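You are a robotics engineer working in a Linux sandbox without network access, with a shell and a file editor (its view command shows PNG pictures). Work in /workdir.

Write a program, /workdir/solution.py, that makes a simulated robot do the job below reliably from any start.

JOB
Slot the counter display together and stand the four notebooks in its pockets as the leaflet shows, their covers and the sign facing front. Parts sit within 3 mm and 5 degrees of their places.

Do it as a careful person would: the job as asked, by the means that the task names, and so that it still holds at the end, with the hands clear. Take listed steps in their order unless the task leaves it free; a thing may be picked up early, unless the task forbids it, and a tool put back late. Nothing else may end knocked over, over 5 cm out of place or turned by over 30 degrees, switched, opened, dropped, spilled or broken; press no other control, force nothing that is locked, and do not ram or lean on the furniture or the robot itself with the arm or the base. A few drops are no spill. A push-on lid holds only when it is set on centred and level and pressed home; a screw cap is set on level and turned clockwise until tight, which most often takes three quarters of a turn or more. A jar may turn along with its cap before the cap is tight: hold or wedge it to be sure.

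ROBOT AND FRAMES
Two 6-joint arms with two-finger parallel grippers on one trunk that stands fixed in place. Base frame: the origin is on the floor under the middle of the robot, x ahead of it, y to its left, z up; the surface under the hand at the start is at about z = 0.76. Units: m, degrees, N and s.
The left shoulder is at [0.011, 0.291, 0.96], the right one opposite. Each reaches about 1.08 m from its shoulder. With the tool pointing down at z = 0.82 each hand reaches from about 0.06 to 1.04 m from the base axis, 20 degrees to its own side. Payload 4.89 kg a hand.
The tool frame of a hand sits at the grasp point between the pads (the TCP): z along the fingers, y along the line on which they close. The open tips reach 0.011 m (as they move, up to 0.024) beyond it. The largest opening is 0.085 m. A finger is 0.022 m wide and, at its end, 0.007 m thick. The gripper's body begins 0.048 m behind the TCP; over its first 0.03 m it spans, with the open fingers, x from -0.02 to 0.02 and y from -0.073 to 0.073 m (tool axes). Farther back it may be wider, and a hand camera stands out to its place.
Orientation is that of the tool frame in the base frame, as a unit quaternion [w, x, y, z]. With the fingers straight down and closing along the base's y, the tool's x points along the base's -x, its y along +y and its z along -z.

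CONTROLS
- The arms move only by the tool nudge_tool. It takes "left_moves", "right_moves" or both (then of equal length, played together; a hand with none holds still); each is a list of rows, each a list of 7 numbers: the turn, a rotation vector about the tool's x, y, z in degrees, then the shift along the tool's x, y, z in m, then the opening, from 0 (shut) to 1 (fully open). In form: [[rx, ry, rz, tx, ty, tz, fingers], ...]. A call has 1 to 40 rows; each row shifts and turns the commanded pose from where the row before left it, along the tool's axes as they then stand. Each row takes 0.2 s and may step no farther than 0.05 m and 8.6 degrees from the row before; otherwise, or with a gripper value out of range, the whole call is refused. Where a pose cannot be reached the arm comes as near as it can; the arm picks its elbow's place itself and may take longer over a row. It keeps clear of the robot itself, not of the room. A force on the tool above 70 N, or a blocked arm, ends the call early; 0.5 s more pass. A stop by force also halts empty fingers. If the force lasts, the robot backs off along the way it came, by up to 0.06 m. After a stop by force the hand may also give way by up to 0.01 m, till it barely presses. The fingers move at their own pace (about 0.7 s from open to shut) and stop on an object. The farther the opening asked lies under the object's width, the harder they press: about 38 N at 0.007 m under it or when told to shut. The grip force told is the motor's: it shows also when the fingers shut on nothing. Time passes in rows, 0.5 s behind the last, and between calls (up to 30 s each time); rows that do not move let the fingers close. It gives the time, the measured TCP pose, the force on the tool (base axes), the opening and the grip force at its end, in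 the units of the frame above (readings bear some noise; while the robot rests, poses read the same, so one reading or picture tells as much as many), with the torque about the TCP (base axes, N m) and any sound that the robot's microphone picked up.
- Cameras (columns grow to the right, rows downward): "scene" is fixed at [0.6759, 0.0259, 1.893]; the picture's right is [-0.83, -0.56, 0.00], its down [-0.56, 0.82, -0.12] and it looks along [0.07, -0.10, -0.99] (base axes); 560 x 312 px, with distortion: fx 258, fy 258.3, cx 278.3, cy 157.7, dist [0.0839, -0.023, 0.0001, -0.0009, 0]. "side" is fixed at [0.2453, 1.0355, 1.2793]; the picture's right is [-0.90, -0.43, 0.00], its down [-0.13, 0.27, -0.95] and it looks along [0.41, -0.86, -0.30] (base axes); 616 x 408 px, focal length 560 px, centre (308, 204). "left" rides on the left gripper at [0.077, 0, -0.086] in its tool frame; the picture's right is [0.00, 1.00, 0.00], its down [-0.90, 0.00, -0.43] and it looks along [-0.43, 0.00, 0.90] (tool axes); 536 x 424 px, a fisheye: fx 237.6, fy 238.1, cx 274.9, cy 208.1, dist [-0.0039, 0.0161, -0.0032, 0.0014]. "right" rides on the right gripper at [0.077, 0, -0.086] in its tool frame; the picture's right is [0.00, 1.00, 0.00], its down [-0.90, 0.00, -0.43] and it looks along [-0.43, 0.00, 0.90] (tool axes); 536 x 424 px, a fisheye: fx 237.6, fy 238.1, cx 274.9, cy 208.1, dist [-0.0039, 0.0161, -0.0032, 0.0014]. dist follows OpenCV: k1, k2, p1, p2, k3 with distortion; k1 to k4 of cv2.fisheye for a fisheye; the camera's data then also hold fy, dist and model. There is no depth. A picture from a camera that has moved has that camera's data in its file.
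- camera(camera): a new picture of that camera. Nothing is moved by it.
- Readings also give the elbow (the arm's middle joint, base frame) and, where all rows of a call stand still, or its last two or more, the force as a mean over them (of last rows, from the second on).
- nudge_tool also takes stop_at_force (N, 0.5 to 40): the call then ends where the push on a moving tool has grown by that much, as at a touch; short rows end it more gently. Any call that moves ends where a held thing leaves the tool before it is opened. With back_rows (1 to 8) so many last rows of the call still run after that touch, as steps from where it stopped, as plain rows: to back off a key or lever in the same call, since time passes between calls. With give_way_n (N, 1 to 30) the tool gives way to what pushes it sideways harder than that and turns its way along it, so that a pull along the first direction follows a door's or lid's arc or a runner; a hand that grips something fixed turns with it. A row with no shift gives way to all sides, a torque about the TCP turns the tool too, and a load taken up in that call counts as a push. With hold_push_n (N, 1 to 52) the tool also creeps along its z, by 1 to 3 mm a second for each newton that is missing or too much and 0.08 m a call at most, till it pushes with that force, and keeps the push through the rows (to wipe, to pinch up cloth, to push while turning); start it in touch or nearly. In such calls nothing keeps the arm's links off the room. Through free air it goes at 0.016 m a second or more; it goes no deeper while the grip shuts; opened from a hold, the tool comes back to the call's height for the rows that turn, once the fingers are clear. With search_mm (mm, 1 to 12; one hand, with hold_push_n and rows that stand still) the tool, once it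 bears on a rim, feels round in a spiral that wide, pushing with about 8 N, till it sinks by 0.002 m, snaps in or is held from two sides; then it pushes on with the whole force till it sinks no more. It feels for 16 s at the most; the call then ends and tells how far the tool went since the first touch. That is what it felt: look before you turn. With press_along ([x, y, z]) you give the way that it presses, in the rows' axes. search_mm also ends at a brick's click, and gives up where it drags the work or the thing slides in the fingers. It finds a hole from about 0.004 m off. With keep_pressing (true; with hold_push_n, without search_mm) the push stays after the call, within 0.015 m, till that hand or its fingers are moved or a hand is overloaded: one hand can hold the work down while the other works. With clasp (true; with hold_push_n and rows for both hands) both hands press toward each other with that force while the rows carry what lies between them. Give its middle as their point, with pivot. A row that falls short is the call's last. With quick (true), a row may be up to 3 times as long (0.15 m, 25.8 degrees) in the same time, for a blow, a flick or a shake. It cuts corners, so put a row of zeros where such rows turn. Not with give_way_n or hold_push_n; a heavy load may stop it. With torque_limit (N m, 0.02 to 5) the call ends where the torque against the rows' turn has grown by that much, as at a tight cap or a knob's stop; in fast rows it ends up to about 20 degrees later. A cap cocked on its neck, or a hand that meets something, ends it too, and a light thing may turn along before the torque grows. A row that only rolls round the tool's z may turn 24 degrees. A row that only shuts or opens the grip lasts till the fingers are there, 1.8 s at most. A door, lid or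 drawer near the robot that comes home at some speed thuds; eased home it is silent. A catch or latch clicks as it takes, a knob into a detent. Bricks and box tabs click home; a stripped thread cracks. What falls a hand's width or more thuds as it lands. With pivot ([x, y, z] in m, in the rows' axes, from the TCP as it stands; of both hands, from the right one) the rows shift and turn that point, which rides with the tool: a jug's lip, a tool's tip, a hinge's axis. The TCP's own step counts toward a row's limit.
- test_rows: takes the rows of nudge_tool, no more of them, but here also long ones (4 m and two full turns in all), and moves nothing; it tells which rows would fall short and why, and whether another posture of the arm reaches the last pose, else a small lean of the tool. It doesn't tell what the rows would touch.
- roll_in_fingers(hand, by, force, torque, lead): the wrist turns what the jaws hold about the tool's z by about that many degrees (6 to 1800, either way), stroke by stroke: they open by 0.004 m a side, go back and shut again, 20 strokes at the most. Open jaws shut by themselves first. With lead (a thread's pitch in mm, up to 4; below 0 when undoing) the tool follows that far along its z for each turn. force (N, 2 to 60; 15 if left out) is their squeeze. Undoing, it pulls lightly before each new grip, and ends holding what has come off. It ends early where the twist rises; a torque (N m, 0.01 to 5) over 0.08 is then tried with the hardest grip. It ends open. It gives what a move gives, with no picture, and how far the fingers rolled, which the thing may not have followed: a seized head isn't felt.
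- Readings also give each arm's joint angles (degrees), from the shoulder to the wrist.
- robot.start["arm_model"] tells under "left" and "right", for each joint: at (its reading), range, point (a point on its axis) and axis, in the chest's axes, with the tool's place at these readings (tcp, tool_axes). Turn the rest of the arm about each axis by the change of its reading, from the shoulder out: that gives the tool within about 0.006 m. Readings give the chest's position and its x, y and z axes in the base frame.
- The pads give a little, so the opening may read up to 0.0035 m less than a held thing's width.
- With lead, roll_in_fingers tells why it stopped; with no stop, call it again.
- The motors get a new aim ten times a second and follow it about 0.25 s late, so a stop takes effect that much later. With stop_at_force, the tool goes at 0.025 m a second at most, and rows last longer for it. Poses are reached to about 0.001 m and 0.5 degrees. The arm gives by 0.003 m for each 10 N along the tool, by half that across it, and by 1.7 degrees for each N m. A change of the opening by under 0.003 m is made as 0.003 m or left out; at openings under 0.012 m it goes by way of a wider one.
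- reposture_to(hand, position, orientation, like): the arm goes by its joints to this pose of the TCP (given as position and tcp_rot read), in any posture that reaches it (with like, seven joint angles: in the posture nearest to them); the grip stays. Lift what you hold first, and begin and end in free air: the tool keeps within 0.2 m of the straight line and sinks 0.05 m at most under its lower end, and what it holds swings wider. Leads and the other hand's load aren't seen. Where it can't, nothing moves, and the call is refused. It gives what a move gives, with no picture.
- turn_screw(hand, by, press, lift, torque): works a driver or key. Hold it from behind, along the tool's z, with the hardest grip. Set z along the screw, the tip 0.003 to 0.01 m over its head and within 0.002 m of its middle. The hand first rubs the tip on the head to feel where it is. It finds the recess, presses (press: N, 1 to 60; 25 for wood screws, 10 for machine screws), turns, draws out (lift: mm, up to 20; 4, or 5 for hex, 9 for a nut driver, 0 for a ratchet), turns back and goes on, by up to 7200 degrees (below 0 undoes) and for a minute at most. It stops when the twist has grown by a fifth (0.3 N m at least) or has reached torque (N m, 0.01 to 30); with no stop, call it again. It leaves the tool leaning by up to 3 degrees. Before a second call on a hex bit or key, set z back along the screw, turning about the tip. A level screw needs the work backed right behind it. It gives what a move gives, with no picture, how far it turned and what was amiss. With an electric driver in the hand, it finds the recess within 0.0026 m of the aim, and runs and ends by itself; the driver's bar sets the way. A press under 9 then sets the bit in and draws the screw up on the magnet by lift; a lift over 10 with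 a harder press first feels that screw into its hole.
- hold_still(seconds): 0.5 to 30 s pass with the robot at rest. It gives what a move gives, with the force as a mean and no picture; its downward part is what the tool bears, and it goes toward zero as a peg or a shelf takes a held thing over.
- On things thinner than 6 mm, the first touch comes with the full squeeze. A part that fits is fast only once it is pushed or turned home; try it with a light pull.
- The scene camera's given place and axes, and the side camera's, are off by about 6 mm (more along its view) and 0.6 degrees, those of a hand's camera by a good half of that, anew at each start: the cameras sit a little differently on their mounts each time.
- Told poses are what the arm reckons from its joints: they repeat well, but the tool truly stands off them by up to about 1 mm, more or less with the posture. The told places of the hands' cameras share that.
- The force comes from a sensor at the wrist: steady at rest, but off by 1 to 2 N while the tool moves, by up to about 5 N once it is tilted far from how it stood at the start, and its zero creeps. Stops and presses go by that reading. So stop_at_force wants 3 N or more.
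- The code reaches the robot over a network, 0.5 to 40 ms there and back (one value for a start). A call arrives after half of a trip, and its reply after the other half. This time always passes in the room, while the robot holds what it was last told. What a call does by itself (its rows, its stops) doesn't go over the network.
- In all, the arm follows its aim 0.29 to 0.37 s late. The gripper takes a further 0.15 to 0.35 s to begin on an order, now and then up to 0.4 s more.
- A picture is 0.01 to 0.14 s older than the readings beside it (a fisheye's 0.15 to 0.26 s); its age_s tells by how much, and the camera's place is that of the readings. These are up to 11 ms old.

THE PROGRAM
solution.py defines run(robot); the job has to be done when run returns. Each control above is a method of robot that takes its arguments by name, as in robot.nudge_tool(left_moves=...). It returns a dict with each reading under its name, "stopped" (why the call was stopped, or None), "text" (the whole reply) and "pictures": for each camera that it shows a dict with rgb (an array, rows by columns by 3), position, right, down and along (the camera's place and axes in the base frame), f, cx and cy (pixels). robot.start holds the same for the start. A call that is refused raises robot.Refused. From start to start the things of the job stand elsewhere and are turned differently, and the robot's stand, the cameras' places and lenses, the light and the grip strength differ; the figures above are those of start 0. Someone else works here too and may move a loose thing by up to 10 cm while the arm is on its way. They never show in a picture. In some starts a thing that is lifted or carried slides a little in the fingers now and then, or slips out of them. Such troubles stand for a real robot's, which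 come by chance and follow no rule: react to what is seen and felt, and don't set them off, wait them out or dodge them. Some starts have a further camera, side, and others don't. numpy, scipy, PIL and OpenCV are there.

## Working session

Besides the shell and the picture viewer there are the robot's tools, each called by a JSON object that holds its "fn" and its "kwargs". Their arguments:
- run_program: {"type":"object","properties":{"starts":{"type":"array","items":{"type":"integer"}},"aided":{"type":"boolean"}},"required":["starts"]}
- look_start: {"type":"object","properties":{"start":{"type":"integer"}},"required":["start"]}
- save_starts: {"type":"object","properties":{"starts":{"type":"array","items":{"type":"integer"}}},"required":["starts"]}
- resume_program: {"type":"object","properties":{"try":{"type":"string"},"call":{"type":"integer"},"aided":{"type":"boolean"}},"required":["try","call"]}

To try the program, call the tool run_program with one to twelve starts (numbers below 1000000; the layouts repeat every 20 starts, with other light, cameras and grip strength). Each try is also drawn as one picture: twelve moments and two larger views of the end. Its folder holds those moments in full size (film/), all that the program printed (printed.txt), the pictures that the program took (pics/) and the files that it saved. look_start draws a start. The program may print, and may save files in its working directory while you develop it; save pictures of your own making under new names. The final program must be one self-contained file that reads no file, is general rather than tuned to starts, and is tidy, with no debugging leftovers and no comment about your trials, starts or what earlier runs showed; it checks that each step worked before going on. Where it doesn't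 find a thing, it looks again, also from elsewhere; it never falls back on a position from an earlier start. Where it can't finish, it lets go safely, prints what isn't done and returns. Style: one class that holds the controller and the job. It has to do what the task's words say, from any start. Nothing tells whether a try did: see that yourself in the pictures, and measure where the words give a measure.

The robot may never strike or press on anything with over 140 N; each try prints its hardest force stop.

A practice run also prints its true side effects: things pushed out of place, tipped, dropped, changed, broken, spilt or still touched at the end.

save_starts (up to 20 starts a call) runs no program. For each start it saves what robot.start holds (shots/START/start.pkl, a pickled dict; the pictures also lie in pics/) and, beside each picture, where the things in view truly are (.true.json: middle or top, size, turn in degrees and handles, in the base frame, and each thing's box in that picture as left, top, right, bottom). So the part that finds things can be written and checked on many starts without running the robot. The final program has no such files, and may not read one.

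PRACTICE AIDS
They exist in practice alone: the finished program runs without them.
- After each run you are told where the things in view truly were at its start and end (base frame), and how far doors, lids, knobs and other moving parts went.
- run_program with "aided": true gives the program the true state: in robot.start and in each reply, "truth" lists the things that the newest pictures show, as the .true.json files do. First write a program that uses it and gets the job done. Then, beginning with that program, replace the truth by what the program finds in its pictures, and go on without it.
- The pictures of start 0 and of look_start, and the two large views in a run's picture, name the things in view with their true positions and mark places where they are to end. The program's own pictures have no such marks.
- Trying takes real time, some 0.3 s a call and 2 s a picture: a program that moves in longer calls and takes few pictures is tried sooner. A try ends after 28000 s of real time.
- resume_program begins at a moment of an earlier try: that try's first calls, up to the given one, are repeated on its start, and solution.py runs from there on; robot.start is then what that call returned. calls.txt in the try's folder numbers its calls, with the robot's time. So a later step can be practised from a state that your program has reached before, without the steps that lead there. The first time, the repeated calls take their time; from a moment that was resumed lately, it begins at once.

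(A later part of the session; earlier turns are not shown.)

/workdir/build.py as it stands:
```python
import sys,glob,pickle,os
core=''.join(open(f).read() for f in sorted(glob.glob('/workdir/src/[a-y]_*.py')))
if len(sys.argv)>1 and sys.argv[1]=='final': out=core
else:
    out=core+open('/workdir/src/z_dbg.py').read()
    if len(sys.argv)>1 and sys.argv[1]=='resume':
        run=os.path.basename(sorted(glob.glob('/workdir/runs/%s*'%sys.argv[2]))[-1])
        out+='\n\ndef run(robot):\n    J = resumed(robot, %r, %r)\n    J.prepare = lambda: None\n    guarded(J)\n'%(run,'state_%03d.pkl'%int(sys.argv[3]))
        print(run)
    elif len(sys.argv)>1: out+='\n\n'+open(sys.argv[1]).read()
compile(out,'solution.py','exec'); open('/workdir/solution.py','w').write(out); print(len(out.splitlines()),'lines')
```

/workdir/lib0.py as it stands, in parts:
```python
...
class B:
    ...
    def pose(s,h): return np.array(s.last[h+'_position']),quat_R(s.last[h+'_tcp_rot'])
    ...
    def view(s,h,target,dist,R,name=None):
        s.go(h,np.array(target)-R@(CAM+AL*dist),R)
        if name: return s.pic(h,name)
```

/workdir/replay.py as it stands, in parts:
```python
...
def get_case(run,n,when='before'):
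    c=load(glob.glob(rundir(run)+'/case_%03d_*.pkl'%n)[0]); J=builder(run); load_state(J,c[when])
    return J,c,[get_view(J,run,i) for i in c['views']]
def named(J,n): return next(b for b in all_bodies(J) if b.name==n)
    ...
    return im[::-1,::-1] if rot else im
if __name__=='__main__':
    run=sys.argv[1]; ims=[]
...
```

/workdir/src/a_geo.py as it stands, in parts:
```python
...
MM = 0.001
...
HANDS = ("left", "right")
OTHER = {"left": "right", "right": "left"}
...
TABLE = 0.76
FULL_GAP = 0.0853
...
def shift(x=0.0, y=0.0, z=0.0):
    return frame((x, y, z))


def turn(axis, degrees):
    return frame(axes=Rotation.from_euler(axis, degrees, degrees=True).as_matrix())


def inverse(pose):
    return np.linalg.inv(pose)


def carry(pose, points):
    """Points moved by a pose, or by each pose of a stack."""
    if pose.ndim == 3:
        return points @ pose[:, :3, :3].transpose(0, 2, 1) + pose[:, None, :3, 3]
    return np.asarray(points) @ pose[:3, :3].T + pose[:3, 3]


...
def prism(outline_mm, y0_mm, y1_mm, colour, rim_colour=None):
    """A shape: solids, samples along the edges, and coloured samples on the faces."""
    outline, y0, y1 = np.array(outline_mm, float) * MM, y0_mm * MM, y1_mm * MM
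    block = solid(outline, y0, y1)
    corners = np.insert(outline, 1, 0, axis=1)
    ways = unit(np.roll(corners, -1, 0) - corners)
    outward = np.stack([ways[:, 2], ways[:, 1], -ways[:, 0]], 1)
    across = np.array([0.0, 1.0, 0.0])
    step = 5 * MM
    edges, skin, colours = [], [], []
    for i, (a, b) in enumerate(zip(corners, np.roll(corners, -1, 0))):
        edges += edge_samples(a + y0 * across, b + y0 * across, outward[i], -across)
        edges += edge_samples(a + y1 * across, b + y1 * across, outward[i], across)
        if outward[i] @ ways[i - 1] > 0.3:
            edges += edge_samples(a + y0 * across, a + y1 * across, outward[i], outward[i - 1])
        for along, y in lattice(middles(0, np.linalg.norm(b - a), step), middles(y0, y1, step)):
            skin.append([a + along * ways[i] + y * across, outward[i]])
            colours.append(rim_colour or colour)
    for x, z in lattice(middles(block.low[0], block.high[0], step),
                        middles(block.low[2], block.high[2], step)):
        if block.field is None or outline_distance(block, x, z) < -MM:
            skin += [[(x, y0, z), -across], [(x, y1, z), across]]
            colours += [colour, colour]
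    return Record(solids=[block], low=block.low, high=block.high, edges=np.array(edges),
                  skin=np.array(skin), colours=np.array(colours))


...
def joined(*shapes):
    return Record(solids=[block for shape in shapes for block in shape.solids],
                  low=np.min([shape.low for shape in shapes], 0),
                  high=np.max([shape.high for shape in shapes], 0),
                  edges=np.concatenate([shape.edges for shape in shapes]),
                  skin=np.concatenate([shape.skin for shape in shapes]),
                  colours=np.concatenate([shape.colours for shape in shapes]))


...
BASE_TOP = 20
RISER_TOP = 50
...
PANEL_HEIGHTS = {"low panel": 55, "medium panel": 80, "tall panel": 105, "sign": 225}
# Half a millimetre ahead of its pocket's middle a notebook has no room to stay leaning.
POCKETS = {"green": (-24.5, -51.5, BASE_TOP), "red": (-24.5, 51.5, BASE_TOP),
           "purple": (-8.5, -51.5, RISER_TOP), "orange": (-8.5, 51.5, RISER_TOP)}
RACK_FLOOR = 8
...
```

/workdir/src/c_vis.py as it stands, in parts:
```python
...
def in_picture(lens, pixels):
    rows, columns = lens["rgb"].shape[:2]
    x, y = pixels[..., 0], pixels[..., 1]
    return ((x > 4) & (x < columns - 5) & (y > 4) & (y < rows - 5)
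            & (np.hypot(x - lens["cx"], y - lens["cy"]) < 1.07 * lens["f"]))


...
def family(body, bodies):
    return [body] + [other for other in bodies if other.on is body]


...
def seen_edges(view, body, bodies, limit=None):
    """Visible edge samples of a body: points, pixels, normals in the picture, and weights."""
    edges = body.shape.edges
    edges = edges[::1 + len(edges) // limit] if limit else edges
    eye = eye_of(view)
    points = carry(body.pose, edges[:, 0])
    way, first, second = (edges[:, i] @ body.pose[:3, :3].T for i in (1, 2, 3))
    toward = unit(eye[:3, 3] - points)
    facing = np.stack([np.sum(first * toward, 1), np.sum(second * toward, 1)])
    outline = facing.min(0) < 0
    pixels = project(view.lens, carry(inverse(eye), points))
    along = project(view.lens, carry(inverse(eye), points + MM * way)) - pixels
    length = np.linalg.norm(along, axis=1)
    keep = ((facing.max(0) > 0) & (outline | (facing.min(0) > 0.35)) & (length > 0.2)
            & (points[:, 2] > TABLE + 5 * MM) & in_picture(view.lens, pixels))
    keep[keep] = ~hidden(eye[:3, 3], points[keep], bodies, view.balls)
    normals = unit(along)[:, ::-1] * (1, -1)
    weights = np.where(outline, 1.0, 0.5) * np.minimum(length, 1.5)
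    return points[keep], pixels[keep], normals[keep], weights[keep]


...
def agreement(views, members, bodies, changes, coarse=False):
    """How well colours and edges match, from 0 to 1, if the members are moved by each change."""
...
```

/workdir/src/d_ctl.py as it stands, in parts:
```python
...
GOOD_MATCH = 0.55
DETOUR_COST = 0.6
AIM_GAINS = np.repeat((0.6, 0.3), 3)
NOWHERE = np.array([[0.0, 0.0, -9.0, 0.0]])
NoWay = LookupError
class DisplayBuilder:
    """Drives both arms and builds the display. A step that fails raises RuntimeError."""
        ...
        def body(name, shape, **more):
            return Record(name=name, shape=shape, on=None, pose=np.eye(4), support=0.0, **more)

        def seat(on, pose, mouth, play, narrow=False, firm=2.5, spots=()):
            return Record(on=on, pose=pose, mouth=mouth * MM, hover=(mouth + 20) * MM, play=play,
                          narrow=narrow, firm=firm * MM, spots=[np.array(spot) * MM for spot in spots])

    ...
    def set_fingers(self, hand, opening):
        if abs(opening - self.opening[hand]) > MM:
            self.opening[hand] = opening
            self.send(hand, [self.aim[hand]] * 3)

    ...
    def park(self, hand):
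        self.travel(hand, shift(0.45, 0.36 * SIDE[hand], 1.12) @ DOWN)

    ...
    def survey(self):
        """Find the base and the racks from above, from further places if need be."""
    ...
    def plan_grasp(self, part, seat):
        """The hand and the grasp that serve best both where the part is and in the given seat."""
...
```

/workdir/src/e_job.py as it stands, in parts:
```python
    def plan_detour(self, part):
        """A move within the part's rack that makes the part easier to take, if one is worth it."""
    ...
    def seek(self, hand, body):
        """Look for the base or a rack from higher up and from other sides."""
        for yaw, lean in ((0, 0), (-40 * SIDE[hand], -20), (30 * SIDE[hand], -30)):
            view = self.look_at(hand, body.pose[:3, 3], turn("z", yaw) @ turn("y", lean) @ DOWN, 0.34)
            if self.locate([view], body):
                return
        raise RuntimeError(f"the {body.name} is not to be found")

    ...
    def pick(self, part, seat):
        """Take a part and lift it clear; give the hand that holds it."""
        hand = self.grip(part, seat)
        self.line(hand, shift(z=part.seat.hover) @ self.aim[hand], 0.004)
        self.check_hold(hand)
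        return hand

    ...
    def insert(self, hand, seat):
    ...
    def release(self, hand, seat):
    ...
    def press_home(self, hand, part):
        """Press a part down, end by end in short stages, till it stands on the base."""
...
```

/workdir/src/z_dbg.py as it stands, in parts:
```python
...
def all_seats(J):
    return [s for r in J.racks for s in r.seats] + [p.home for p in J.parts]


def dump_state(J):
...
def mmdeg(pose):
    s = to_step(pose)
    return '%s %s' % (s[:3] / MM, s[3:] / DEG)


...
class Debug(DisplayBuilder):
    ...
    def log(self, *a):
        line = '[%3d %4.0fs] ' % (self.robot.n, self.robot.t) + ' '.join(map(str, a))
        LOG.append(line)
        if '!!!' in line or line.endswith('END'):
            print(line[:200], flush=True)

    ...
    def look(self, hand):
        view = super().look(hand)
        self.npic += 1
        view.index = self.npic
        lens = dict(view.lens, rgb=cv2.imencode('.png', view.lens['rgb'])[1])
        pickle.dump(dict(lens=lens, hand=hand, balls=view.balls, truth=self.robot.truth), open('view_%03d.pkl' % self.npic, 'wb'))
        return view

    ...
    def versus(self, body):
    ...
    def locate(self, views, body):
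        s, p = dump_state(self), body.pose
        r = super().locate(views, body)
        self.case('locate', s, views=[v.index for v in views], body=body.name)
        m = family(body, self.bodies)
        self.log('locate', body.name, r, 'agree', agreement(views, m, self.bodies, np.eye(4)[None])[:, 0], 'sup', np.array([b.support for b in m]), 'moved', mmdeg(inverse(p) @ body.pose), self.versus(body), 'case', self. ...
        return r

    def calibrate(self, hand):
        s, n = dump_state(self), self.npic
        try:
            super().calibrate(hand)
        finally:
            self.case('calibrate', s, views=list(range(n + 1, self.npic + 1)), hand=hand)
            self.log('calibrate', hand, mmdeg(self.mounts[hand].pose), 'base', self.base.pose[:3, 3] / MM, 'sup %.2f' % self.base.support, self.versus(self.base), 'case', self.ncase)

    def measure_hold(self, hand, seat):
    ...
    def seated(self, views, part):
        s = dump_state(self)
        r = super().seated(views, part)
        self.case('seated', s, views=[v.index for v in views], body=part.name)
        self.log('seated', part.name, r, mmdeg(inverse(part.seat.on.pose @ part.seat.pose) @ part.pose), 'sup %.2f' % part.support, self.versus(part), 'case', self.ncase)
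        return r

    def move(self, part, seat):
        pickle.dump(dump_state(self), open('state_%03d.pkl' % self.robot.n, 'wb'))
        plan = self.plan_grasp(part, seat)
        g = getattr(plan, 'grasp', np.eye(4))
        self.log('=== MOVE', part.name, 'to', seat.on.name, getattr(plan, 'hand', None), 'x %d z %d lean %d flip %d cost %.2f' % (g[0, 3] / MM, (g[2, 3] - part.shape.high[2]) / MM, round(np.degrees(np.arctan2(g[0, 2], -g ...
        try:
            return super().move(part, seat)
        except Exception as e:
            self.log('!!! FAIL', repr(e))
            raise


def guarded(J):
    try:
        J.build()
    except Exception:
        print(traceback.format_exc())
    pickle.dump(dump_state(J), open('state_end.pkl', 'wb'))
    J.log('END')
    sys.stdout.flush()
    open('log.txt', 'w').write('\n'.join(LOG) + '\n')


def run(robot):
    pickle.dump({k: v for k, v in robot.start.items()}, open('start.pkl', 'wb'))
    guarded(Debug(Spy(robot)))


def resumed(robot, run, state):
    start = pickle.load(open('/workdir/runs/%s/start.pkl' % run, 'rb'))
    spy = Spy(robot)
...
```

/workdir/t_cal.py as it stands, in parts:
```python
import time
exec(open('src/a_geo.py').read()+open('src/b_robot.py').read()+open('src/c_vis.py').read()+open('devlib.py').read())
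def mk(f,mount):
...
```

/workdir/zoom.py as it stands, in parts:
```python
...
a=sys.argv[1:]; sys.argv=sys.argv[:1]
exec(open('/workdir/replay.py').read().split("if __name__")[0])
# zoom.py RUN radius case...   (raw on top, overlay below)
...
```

View /workdir/v/o.png

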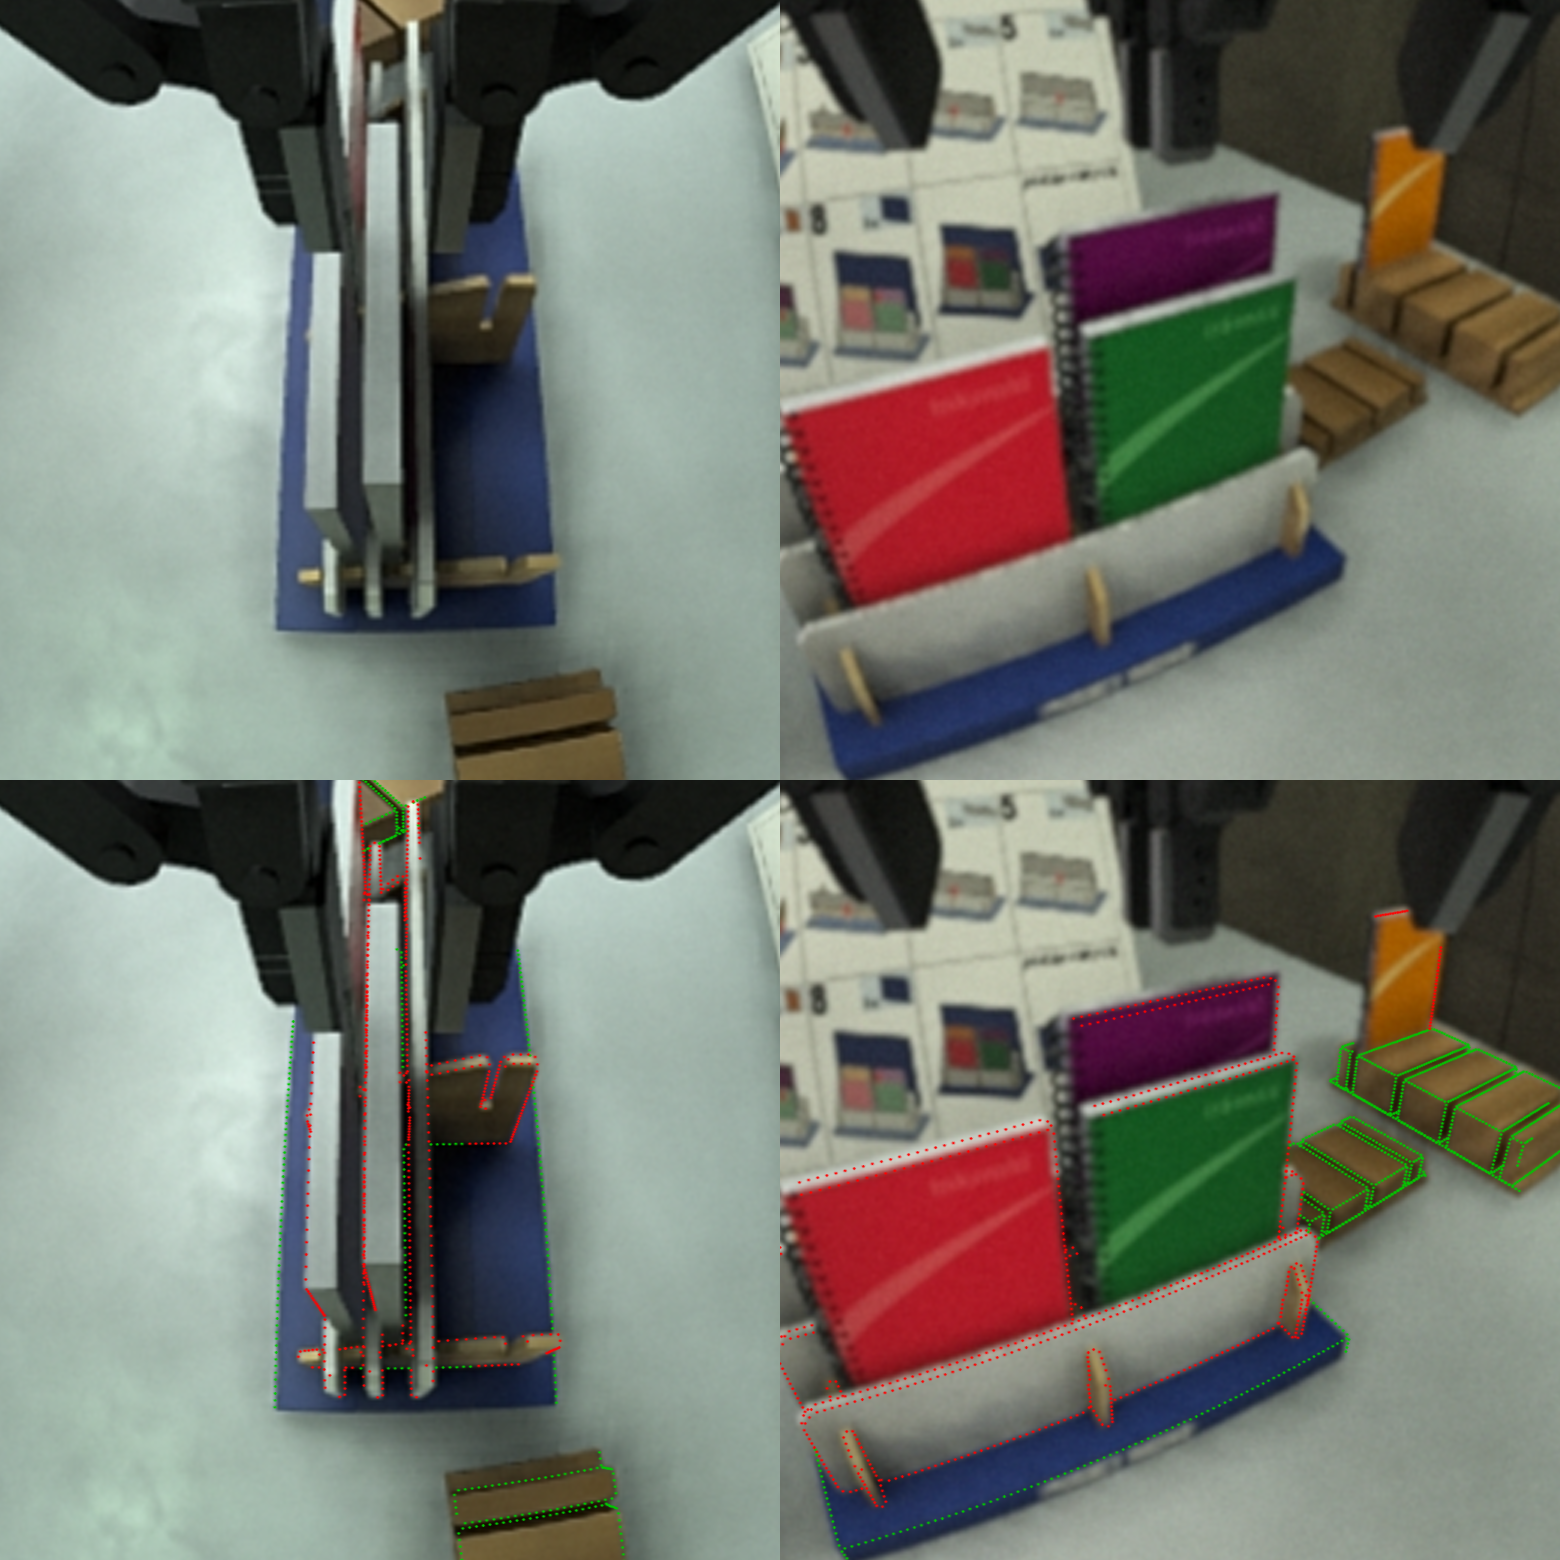

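```bash
cd /workdir && python3 - <<'EOF'
a=open('src/a_geo.py').read()
a=a.replace("skin=np.array(skin), colours=np.array(colours))","skin=np.array(skin), colours=np.array(colours), two_tone=rim_colour is not None)")
a=a.replace("colours=np.concatenate([shape.colours for shape in shapes]))","colours=np.concatenate([shape.colours for shape in shapes]), two_tone=False)")
a=a.replace('''# Half a millimetre ahead of its pocket's middle a notebook has no room to stay leaning.
POCKETS = {"green": (-24.5, -51.5, BASE_TOP), "red": (-24.5, 51.5, BASE_TOP),
           "purple": (-8.5, -51.5, RISER_TOP), "orange": (-8.5, 51.5, RISER_TOP)}''','''# A little ahead of its pocket's middle a notebook has no room to stay leaning.
POCKETS = {"green": (-24.25, -51.5, BASE_TOP), "red": (-24.25, 51.5, BASE_TOP),
           "purple": (-8.25, -51.5, RISER_TOP), "orange": (-8.25, 51.5, RISER_TOP)}''')
open('src/a_geo.py','w').write(a)
c=open('src/c_vis.py').read()
c=c.replace('''    keep = ((facing.max(0) > 0) & (outline | (facing.min(0) > 0.35)) & (length > 0.2)
            & (points[:, 2] > TABLE + 5 * MM) & in_picture(view.lens, pixels))''','''    distinct = facing[1] > -0.3 if body.shape.two_tone else outline | (facing.min(0) > 0.35)
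    keep = ((facing.max(0) > 0) & distinct & (length > 0.2) & (points[:, 2] > TABLE + 5 * MM)
            & in_picture(view.lens, pixels))''')
c=c.replace("weights = np.where(outline, 1.0, 0.5) * np.minimum(length, 1.5)","weights = np.where(outline | body.shape.two_tone, 1.0, 0.5) * np.minimum(length, 1.5)")
open('src/c_vis.py','w').write(c)
EOF
cat > recheck.py <<'EOF'
import sys
a=sys.argv[1:]; sys.argv=sys.argv[:1]
exec(open('/workdir/replay.py').read().split("if __name__")[0])
run=a[0]
for n in map(int,a[1:]):
    J,c,V=get_case(run,n); D=Debug.__new__(Debug); D.robot=Record(truth=V[0].truth)
    if c['kind']=='seated':
        p=named(J,c['body']); r=J.seated(V,p); print(n,'seated',p.name,r,mmdeg(inverse(p.seat.on.pose@p.seat.pose)@p.pose),'sup %.2f'%p.support,D.versus(p))
    elif c['kind']=='locate':
        b=named(J,c['body']); r=J.locate(V,b); m=family(b,J.bodies); print(n,'locate',b.name,r,agreement(V,m,J.bodies,np.eye(4)[None])[:,0],np.array([x.support for x in m]),D.versus(b))
    elif c['kind']=='hold':
        h=c['hand']; it=iter(V); J.look=lambda hand: next(it); seat=all_seats(J)[c['seat']]; p=J.held[h].part; old=J.held[h].pose
        try: J.measure_hold(h,seat); r=True
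        except Exception as e: r=repr(e)
        print(n,'hold',p.name,r,mmdeg(inverse(seat.on.pose@seat.pose)@p.pose),'in hand',mmdeg(inverse(old)@J.held[h].pose),'sup %.2f'%p.support,D.versus(p)); del J.look
EOF
python3 recheck.py 012 $(seq 16 33)
```

```text
16 locate notebook rack True [0.76 0.73] [0.73 0.79 0.74 0.8  0.75] vs truth [-1.01 -0.73 -1.01] yaw 0.7 tilt 0
17 locate notebook rack True [0.82 0.73] [0.67 0.69 0.8  0.73 0.83] vs truth [-1.13 -0.7  -0.78] yaw 0.5 tilt 0
18 hold green notebook True [ -0.6   -0.27 100.71] [ 0.26 -0.43  0.31] in hand [0.47 1.34 0.13] [ 0.48 -0.33  0.25] sup 0.62 vs truth [ 0.42 -0.35 -1.18] yaw 0.3 tilt 0
19 hold green notebook True [ 0.47 -0.99 82.69] [-0.08 -0.12 -0.26] in hand [-0.03 -0.45 -0.35] [-0.02 -0.11 -0.11] sup 0.69 vs truth [ 1.07 -0.39 -1.24] yaw -0.2 tilt 1
20 hold green notebook True [ 0.25 -1.49 54.68] [-0.26 -0.23 -0.28] in hand [ 0.22 -0.13  0.62] [-0.19 -0.34  0.02] sup 0.78 vs truth [ 0.62 -0.13 -1.42] yaw -0.2 tilt 1
21 hold green notebook True [-0.22 -1.92 87.39] [-0.26 -0.07 -0.32] in hand [-0.17 -0.41  1.18] [-0.03 -0.02 -0.13] sup 0.72 vs truth [ 0.09  0.13 -1.65] yaw -0.3 tilt 1
22 hold green notebook True [-0.1  -0.27 83.8 ] [-0.02 -0.06  0.31] in hand [0.1  0.04 0.51] [-0.09 -0.18  0.1 ] sup 0.71 vs truth [ 0.55 -0.09 -1.2 ] yaw 0.3 tilt 0
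23 seated green notebook True [-0.8  -0.59 -0.35] [ 0.17 -0.16  0.4 ] sup 0.86 vs truth [-0.23 -0.02 -1.52] yaw 0.5 tilt 0
24 locate notebook rack True [0.73 0.76] [0.74 0.83 0.8  0.71] vs truth [-0.14 -1.08 -0.64] yaw 0.7 tilt 0
25 locate notebook rack True [0.68 0.7 ] [0.63 0.76 0.81 0.76] vs truth [-0.36 -1.32 -0.6 ] yaw 0.7 tilt 0
26 hold red notebook True [ -1.4   -1.66 100.08] [-0.06  0.64  0.17] in hand [-0.83  0.04 -0.04] [-0.07  0.36  0.23] sup 0.75 vs truth [-0.07  0.29 -1.04] yaw 0.2 tilt 0
27 hold red notebook True [-0.56 -0.02 83.32] [ 0.   -0.13  0.19] in hand [0.26 0.05 0.24] [ 0.03 -0.43  0.07] sup 0.76 vs truth [ 0.16 -0.62 -0.86] yaw 0.3 tilt 0
28 seated red notebook True [ 1.17 -0.89 -0.33] [-0.24 -0.16  0.23] sup 0.89 vs truth [-0.99 -0.94 -1.66] yaw 0.4 tilt 0
29 locate notebook rack True [0.93 0.75] [0.68 0.83 0.75] vs truth [-0.55 -0.98 -1.33] yaw 0.5 tilt 0
30 locate notebook rack True [0.9  0.75] [0.54 0.81 0.82] vs truth [-1.26 -0.61 -1.59] yaw 0.5 tilt 0
31 hold purple notebook True [-1.15 -0.99 95.64] [-0.2   0.56  0.55] in hand [-0.12 -0.07  1.29] [0.03 0.17 0.14] sup 0.70 vs truth [ 0.29 -0.7  -0.2 ] yaw 0.5 tilt 1
32 hold purple notebook True [-0.57 -0.98 77.87] [-0.28  0.24  0.06] in hand [-0.65  0.05 -0.35] [-0.02  0.26  0.06] sup 0.75 vs truth [ 0.34  0.11 -1.05] yaw 0.1 tilt 0
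33 seated purple notebook True [-0.06 -1.27  0.13] [ 0.07 -0.14  0.02] sup 0.91 vs truth [ 0.29 -0.1  -1.07] yaw 0.1 tilt 0
```

```bash
cd /workdir && python3 - <<'EOF'
e=open('src/e_job.py').read()
a=e.index("    def move(self")
e=e[:a]+'''    def retrieve(self, part, seat):
        raise NoWay(f"the {part.name} is lost")

    def move(self, part, seat):
        """Take a part to a seat, from where the last attempt left it, and check that it stands there."""
        hand = next((hand for hand in HANDS if self.held[hand]), None)
        if hand is None and part.on is None:
            self.retrieve(part, seat)
        if hand is None and part.seat is seat and seat.spots:
            hand = self.plan_grasp(part, seat).hand
            self.seek(hand, seat.on)
        else:
            hand = hand or self.pick(part, seat)
            self.insert(hand, seat)
            self.release(hand, seat)
        if seat.spots:
            self.press_home(hand, part)
            self.set_fingers(hand, FULL_GAP)
        part.pose = seat.on.pose @ seat.pose
        views = [self.look(hand)] + ([] if seat.spots else [self.look(OTHER[hand])])
        if not self.seated(views, part):
            raise RuntimeError(f"the {part.name} does not sit right")

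    def persist(self, step, *arguments):
        """Carry out a step, with further attempts if it fails."""
        for attempts_left in range(ATTEMPTS)[::-1]:
            try:
                return step(*arguments)
            except (RuntimeError, NoWay) as trouble:
                if not attempts_left:
                    raise
                print(f"{trouble}; trying again")

    # ------------------------------------------------------------ the job

    def prepare(self):
        views = self.survey()
        for hand in HANDS:
            self.calibrate(hand)
            self.park(hand)
        for rack in self.racks:
            self.locate(views, rack)

    def build(self):
        self.prepare()
        for part in self.parts:
            if part.done:
                continue
            detour = self.plan_detour(part)
            if detour.mover:
                self.persist(self.move, detour.mover, detour.seat)
            self.persist(self.move, part, part.home)
            part.done = True
        for hand in HANDS:
            self.park(hand)


def run(robot):
    DisplayBuilder(robot).build()
'''
open('src/e_job.py','w').write(e)
d=open('src/d_ctl.py').read()
d=d.replace("DETOUR_COST = 0.6\n","DETOUR_COST = 0.6\nATTEMPTS = 4\n")
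open('src/d_ctl.py','w').write(d)
z=open('src/z_dbg.py').read()
z=z.replace('''    pickle.dump(dump_state(J), open('state_end.pkl', 'wb'))
    J.log('END')''','''    pickle.dump(dump_state(J), open('state_end.pkl', 'wb'))
    try:
        J.robot.camera(camera='scene')
        T = J.robot.truth or []
        B = [t for t in T if t['name'] == 'display base']
        for p in J.parts if B else []:
            home = shift(*B[0]['centre'][:2], TABLE) @ turn('z', B[0]['yaw'] + 90) @ p.home.pose
            c = carry(home, (p.shape.low + p.shape.high) / 2)
            t = min(T, key=lambda t: np.linalg.norm(c - t['centre']) + (p.name.split()[-1] not in t['name']))
            J.log('final', p.name, t['name'], (t['centre'] - c) / MM, 'tilt', t.get('tilt'))
    except Exception:
        print(traceback.format_exc())
    J.log('END')''')
z=z.replace("print(traceback.format_exc())\n    pickle.dump(dump_state(J), open('state_end","J.log(traceback.format_exc())\n    pickle.dump(dump_state(J), open('state_end")
open('src/z_dbg.py','w').write(z)
EOF
python3 build.py
```

```text
1668 lines
```

{"fn": "run_program", "kwargs": {"starts": [0,2,5,8], "aided": true}}

```text
start 0: the program ran to its end; ended at 1103 s after 505 calls; force stops 0; side effects: display sign is still touched; picture: runs/013_start0/film.png
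truly, at the start (base frame, m): plywood cheek middle [0.843, -0.259, 0.816], turned -106.0 degrees; plywood cheek middle [0.832, -0.298, 0.816], turned -106.0 degrees; plywood cheek middle [0.82, -0.336, 0.816], turned -106.0 degrees; low cross panel middle [0.751, 0.201, 0.795], turned -62.0 degrees; medium cross panel middle [0.795, 0.224, 0.808], turned -62.0 degrees; tall cross panel middle [0.839, 0.247, 0.82], turned -62.0 degrees; display sign middle [0.881, 0.269, 0.881], turned -62.0 degrees; green display notebook middle [0.722, -0.474, 0.841], turned -103.0 degrees; purple display notebook middle [0.77, -0.485, 0.841], turned -103.0 degrees; red display notebook middle [0.819, -0.496, 0.841], turned -103.0 degrees; orange display notebook middle [0.868, -0.507, 0.841], turned -103.0 degrees; notebook holder middle [0.795, -0.49, 0.781], turned -103.0 degrees
truly, at the end (base frame, m): plywood cheek middle [0.851, 0.023, 0.812], turned -90.0 degrees; plywood cheek middle [0.85, -0.08, 0.812], turned -90.0 degrees; plywood cheek middle [0.85, -0.183, 0.812], turned -90.0 degrees; low cross panel middle [0.818, -0.079, 0.808], turned -90.0 degrees; medium cross panel middle [0.834, -0.08, 0.82], turned -90.0 degrees; tall cross panel middle [0.85, -0.08, 0.833], turned -90.0 degrees; display sign middle [0.88, -0.075, 0.97], turned -90.0 degrees; green display notebook middle [0.827, -0.131, 0.853], turned -90.0 degrees; purple display notebook middle [0.843, -0.13, 0.883], turned -90.0 degrees; red display notebook middle [0.827, -0.029, 0.853], turned -90.0 degrees; orange display notebook middle [0.844, -0.027, 0.883], turned -90.0 degrees; display base middle [0.85, -0.079, 0.785], turned -90.0 degrees; leaflet middle [1.099, -0.073, 0.893], turned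 -97.0 degrees; panel holder middle [0.817, 0.235, 0.775], turned -62.0 degrees; cheek holder middle [0.831, -0.298, 0.773], turned -107.0 degrees
[227  560s] !!! FAIL RuntimeError('the tall panel does not sit right')
the tall panel does not sit right; trying again
[322  795s] !!! FAIL RuntimeError('the purple notebook does not sit right')
the purple notebook does not sit right; trying again
[442 1039s] !!! FAIL RuntimeError('the sign does not come over its place')
the sign does not come over its place; trying again
[463 1062s] !!! FAIL RuntimeError('the sign does not come over its place')
the sign does not come over its place; trying again
[482 1080s] !!! FAIL RuntimeError('the sign does not come over its place')
the sign does not come over its place; trying again
[504 1103s] !!! FAIL RuntimeError('the sign does not come over its place')
[505 1103s] END

start 2: the program ran to its end; ended at 1025 s after 428 calls; force stops 0; side effects: none; picture: runs/013_start2/film.png
truly, at the start (base frame, m): plywood cheek middle [0.782, -0.276, 0.816], turned -127.0 degrees; plywood cheek middle [0.758, -0.308, 0.816], turned -127.0 degrees; plywood cheek middle [0.734, -0.34, 0.816], turned -127.0 degrees; low cross panel middle [0.717, 0.218, 0.795], turned -83.0 degrees; medium cross panel middle [0.767, 0.224, 0.808], turned -83.0 degrees; tall cross panel middle [0.816, 0.229, 0.82], turned -83.0 degrees; display sign middle [0.863, 0.235, 0.881], turned -83.0 degrees; green display notebook middle [0.662, -0.452, 0.841], turned -98.0 degrees; purple display notebook middle [0.712, -0.459, 0.841], turned -98.0 degrees; red display notebook middle [0.761, -0.466, 0.841], turned -98.0 degrees; orange display notebook middle [0.811, -0.472, 0.841],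 turned -98.0 degrees; notebook holder middle [0.737, -0.462, 0.781], turned -98.0 degrees; cheek holder middle [0.758, -0.308, 0.773], turned -127.0 degrees
truly, at the end (base frame, m): plywood cheek middle [0.8, 0.021, 0.812], turned -90.0 degrees; plywood cheek middle [0.8, -0.082, 0.812], turned -90.0 degrees; plywood cheek middle [0.8, -0.185, 0.812], turned -90.0 degrees; low cross panel middle [0.768, -0.081, 0.808], turned -90.0 degrees; medium cross panel middle [0.784, -0.081, 0.822], turned -90.0 degrees; tall cross panel middle [0.8, -0.082, 0.834], turned -90.0 degrees; display sign middle [0.83, -0.082, 0.893], turned -90.0 degrees; green display notebook middle [0.777, -0.134, 0.853], turned -90.0 degrees; purple display notebook middle [0.792, -0.134, 0.883], turned -90.0 degrees; red display notebook middle [0.777, -0.03, 0.853], turned -90.0 degrees; orange display notebook middle [0.792, -0.031, 0.883], turned -90.0 degrees
[253  619s] !!! FAIL RuntimeError('the tall panel does not sit right')
the tall panel does not sit right; trying again
[428 1025s] END

start 5: the program ran to its end; ended at 264 s after 120 calls; force stops 0; side effects: none; picture: runs/013_start5/film.png
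truly, at the start (base frame, m): plywood cheek middle [0.662, -0.181, 0.816], turned -82.0 degrees; plywood cheek middle [0.668, -0.22, 0.816], turned -82.0 degrees; plywood cheek middle [0.673, -0.26, 0.816], turned -82.0 degrees; low cross panel middle [0.729, 0.254, 0.795], turned -55.0 degrees; medium cross panel middle [0.77, 0.282, 0.808], turned -55.0 degrees; tall cross panel middle [0.812, 0.311, 0.82], turned -55.0 degrees; display sign middle [0.85, 0.337, 0.881], turned -55.0 degrees; green display notebook middle [0.837, -0.427, 0.841], turned -72.0 degrees; purple display notebook middle [0.885, -0.412, 0.841], turned -72.0 degrees; red display notebook middle [0.932, -0.397, 0.841], turned -72.0 degrees; orange display notebook middle [0.98, -0.381, 0.841], turned -72.0 degrees; panel holder middle [0.791, 0.296, 0.775], turned -55.0 degrees; cheek holder middle [0.668, -0.22, 0.773], turned -82.0 degrees; notebook holder middle [0.908, -0.404, 0.781], turned -72.0 degrees; display base middle [0.8, -0.03, 0.785], turned -90.0 degrees
truly, at the end (base frame, m): plywood cheek middle [0.8, 0.074, 0.813], turned -90.0 degrees; plywood cheek middle [0.8, -0.028, 0.812], turned -90.0 degrees; plywood cheek middle [0.673, -0.261, 0.816], turned -82.0 degrees; low cross panel middle [0.729, 0.254, 0.795], turned -55.0 degrees; medium cross panel middle [0.77, 0.282, 0.808], turned -55.0 degrees; tall cross panel middle [0.812, 0.311, 0.82], turned -55.0 degrees; display sign middle [0.85, 0.337, 0.881], turned -55.0 degrees; green display notebook middle [0.837, -0.427, 0.841], turned -72.0 degrees; purple display notebook middle [0.885, -0.412, 0.841], turned -72.0 degrees; red display notebook middle [0.932, -0.397, 0.841], turned -72.0 degrees; orange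 display notebook middle [0.98, -0.381, 0.841], turned -72.0 degrees; display base middle [0.8, -0.03, 0.785], turned -90.0 degrees; cheek holder middle [0.668, -0.222, 0.773], turned -82.0 degrees; leaflet middle [1.118, -0.027, 0.893], turned -101.0 degrees; panel holder middle [0.791, 0.296, 0.775], turned -55.0 degrees; notebook holder middle [0.908, -0.404, 0.781], turned -72.0 degrees
[ 96  221s] !!! FAIL RuntimeError('the middle cheek does not sit right')
the middle cheek does not sit right; trying again
[103  234s] !!! FAIL RuntimeError('the middle cheek does not sit right')
the middle cheek does not sit right; trying again
[110  247s] !!! FAIL RuntimeError('the middle cheek does not sit right')
the middle cheek does not sit right; trying again
[119  263s] !!! FAIL RuntimeError('the middle cheek does not sit right')
[120  263s] END

start 8: the program ran to its end; ended at 1289 s after 622 calls; force stops 0; side effects: display orange is still touched; picture: runs/013_start8/film.png
truly, at the start (base frame, m): plywood cheek middle [0.854, -0.053, 0.816], turned -92.0 degrees; plywood cheek middle [0.852, -0.093, 0.816], turned -92.0 degrees; plywood cheek middle [0.851, -0.133, 0.816], turned -92.0 degrees; low cross panel middle [0.682, 0.385, 0.795], turned -64.0 degrees; medium cross panel middle [0.727, 0.407, 0.808], turned -64.0 degrees; tall cross panel middle [0.772, 0.429, 0.82], turned -64.0 degrees; display sign middle [0.815, 0.449, 0.881], turned -64.0 degrees; green display notebook middle [0.696, -0.254, 0.841], turned -104.0 degrees; purple display notebook middle [0.745, -0.266, 0.841], turned -104.0 degrees; red display notebook middle [0.793, -0.278, 0.841], turned -104.0 degrees; orange display notebook middle [0.842, -0.291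, 0.841], turned -104.0 degrees; notebook holder middle [0.769, -0.272, 0.781], turned -104.0 degrees; panel holder middle [0.75, 0.418, 0.775], turned -64.0 degrees; cheek holder middle [0.852, -0.093, 0.773], turned -92.0 degrees; display base middle [0.85, 0.12, 0.785], turned -90.0 degrees
truly, at the end (base frame, m): plywood cheek middle [0.85, 0.222, 0.812], turned -90.0 degrees; plywood cheek middle [0.85, 0.119, 0.812], turned -90.0 degrees; plywood cheek middle [0.85, 0.016, 0.812], turned -90.0 degrees; low cross panel middle [0.818, 0.12, 0.808], turned -90.0 degrees; medium cross panel middle [0.834, 0.119, 0.821], turned -90.0 degrees; tall cross panel middle [0.85, 0.119, 0.834], turned -90.0 degrees; display sign middle [0.683, 0.386, 0.88], turned -64.0 degrees; green display notebook middle [0.826, 0.069, 0.853], turned -90.0 degrees; purple display notebook middle [0.842, 0.067, 0.883], turned -90.0 degrees; red display notebook middle [0.825, 0.171, 0.853], turned -90.0 degrees; orange display notebook middle [0.842, 0.172, 0.963], turned -90.0 degrees; display base middle [0.85, 0.12, 0.785], turned -90.0 degrees; cheek holder middle [0.852, -0.092, 0.773], turned -92.0 degrees; panel holder middle [0.75, 0.418, 0.775], turned -64.0 degrees; leaflet middle [1.165, 0.118, 0.893], turned -88.0 degrees
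[279  668s] !!! FAIL RuntimeError('the tall panel does not sit right')
the tall panel does not sit right; trying again
[488 1108s] !!! FAIL RuntimeError('the orange notebook does not go into the base')
the orange notebook does not go into the base; trying again
[537 1171s] !!! FAIL RuntimeError('the orange notebook does not go into the base')
the orange notebook does not go into the base; trying again
[582 1231s] !!! FAIL RuntimeError('the orange notebook does not go into the base')
the orange notebook does not go into the base; trying again
[621 1290s] !!! FAIL RuntimeError('the orange notebook does not go into the base')
[622 1290s] END
```

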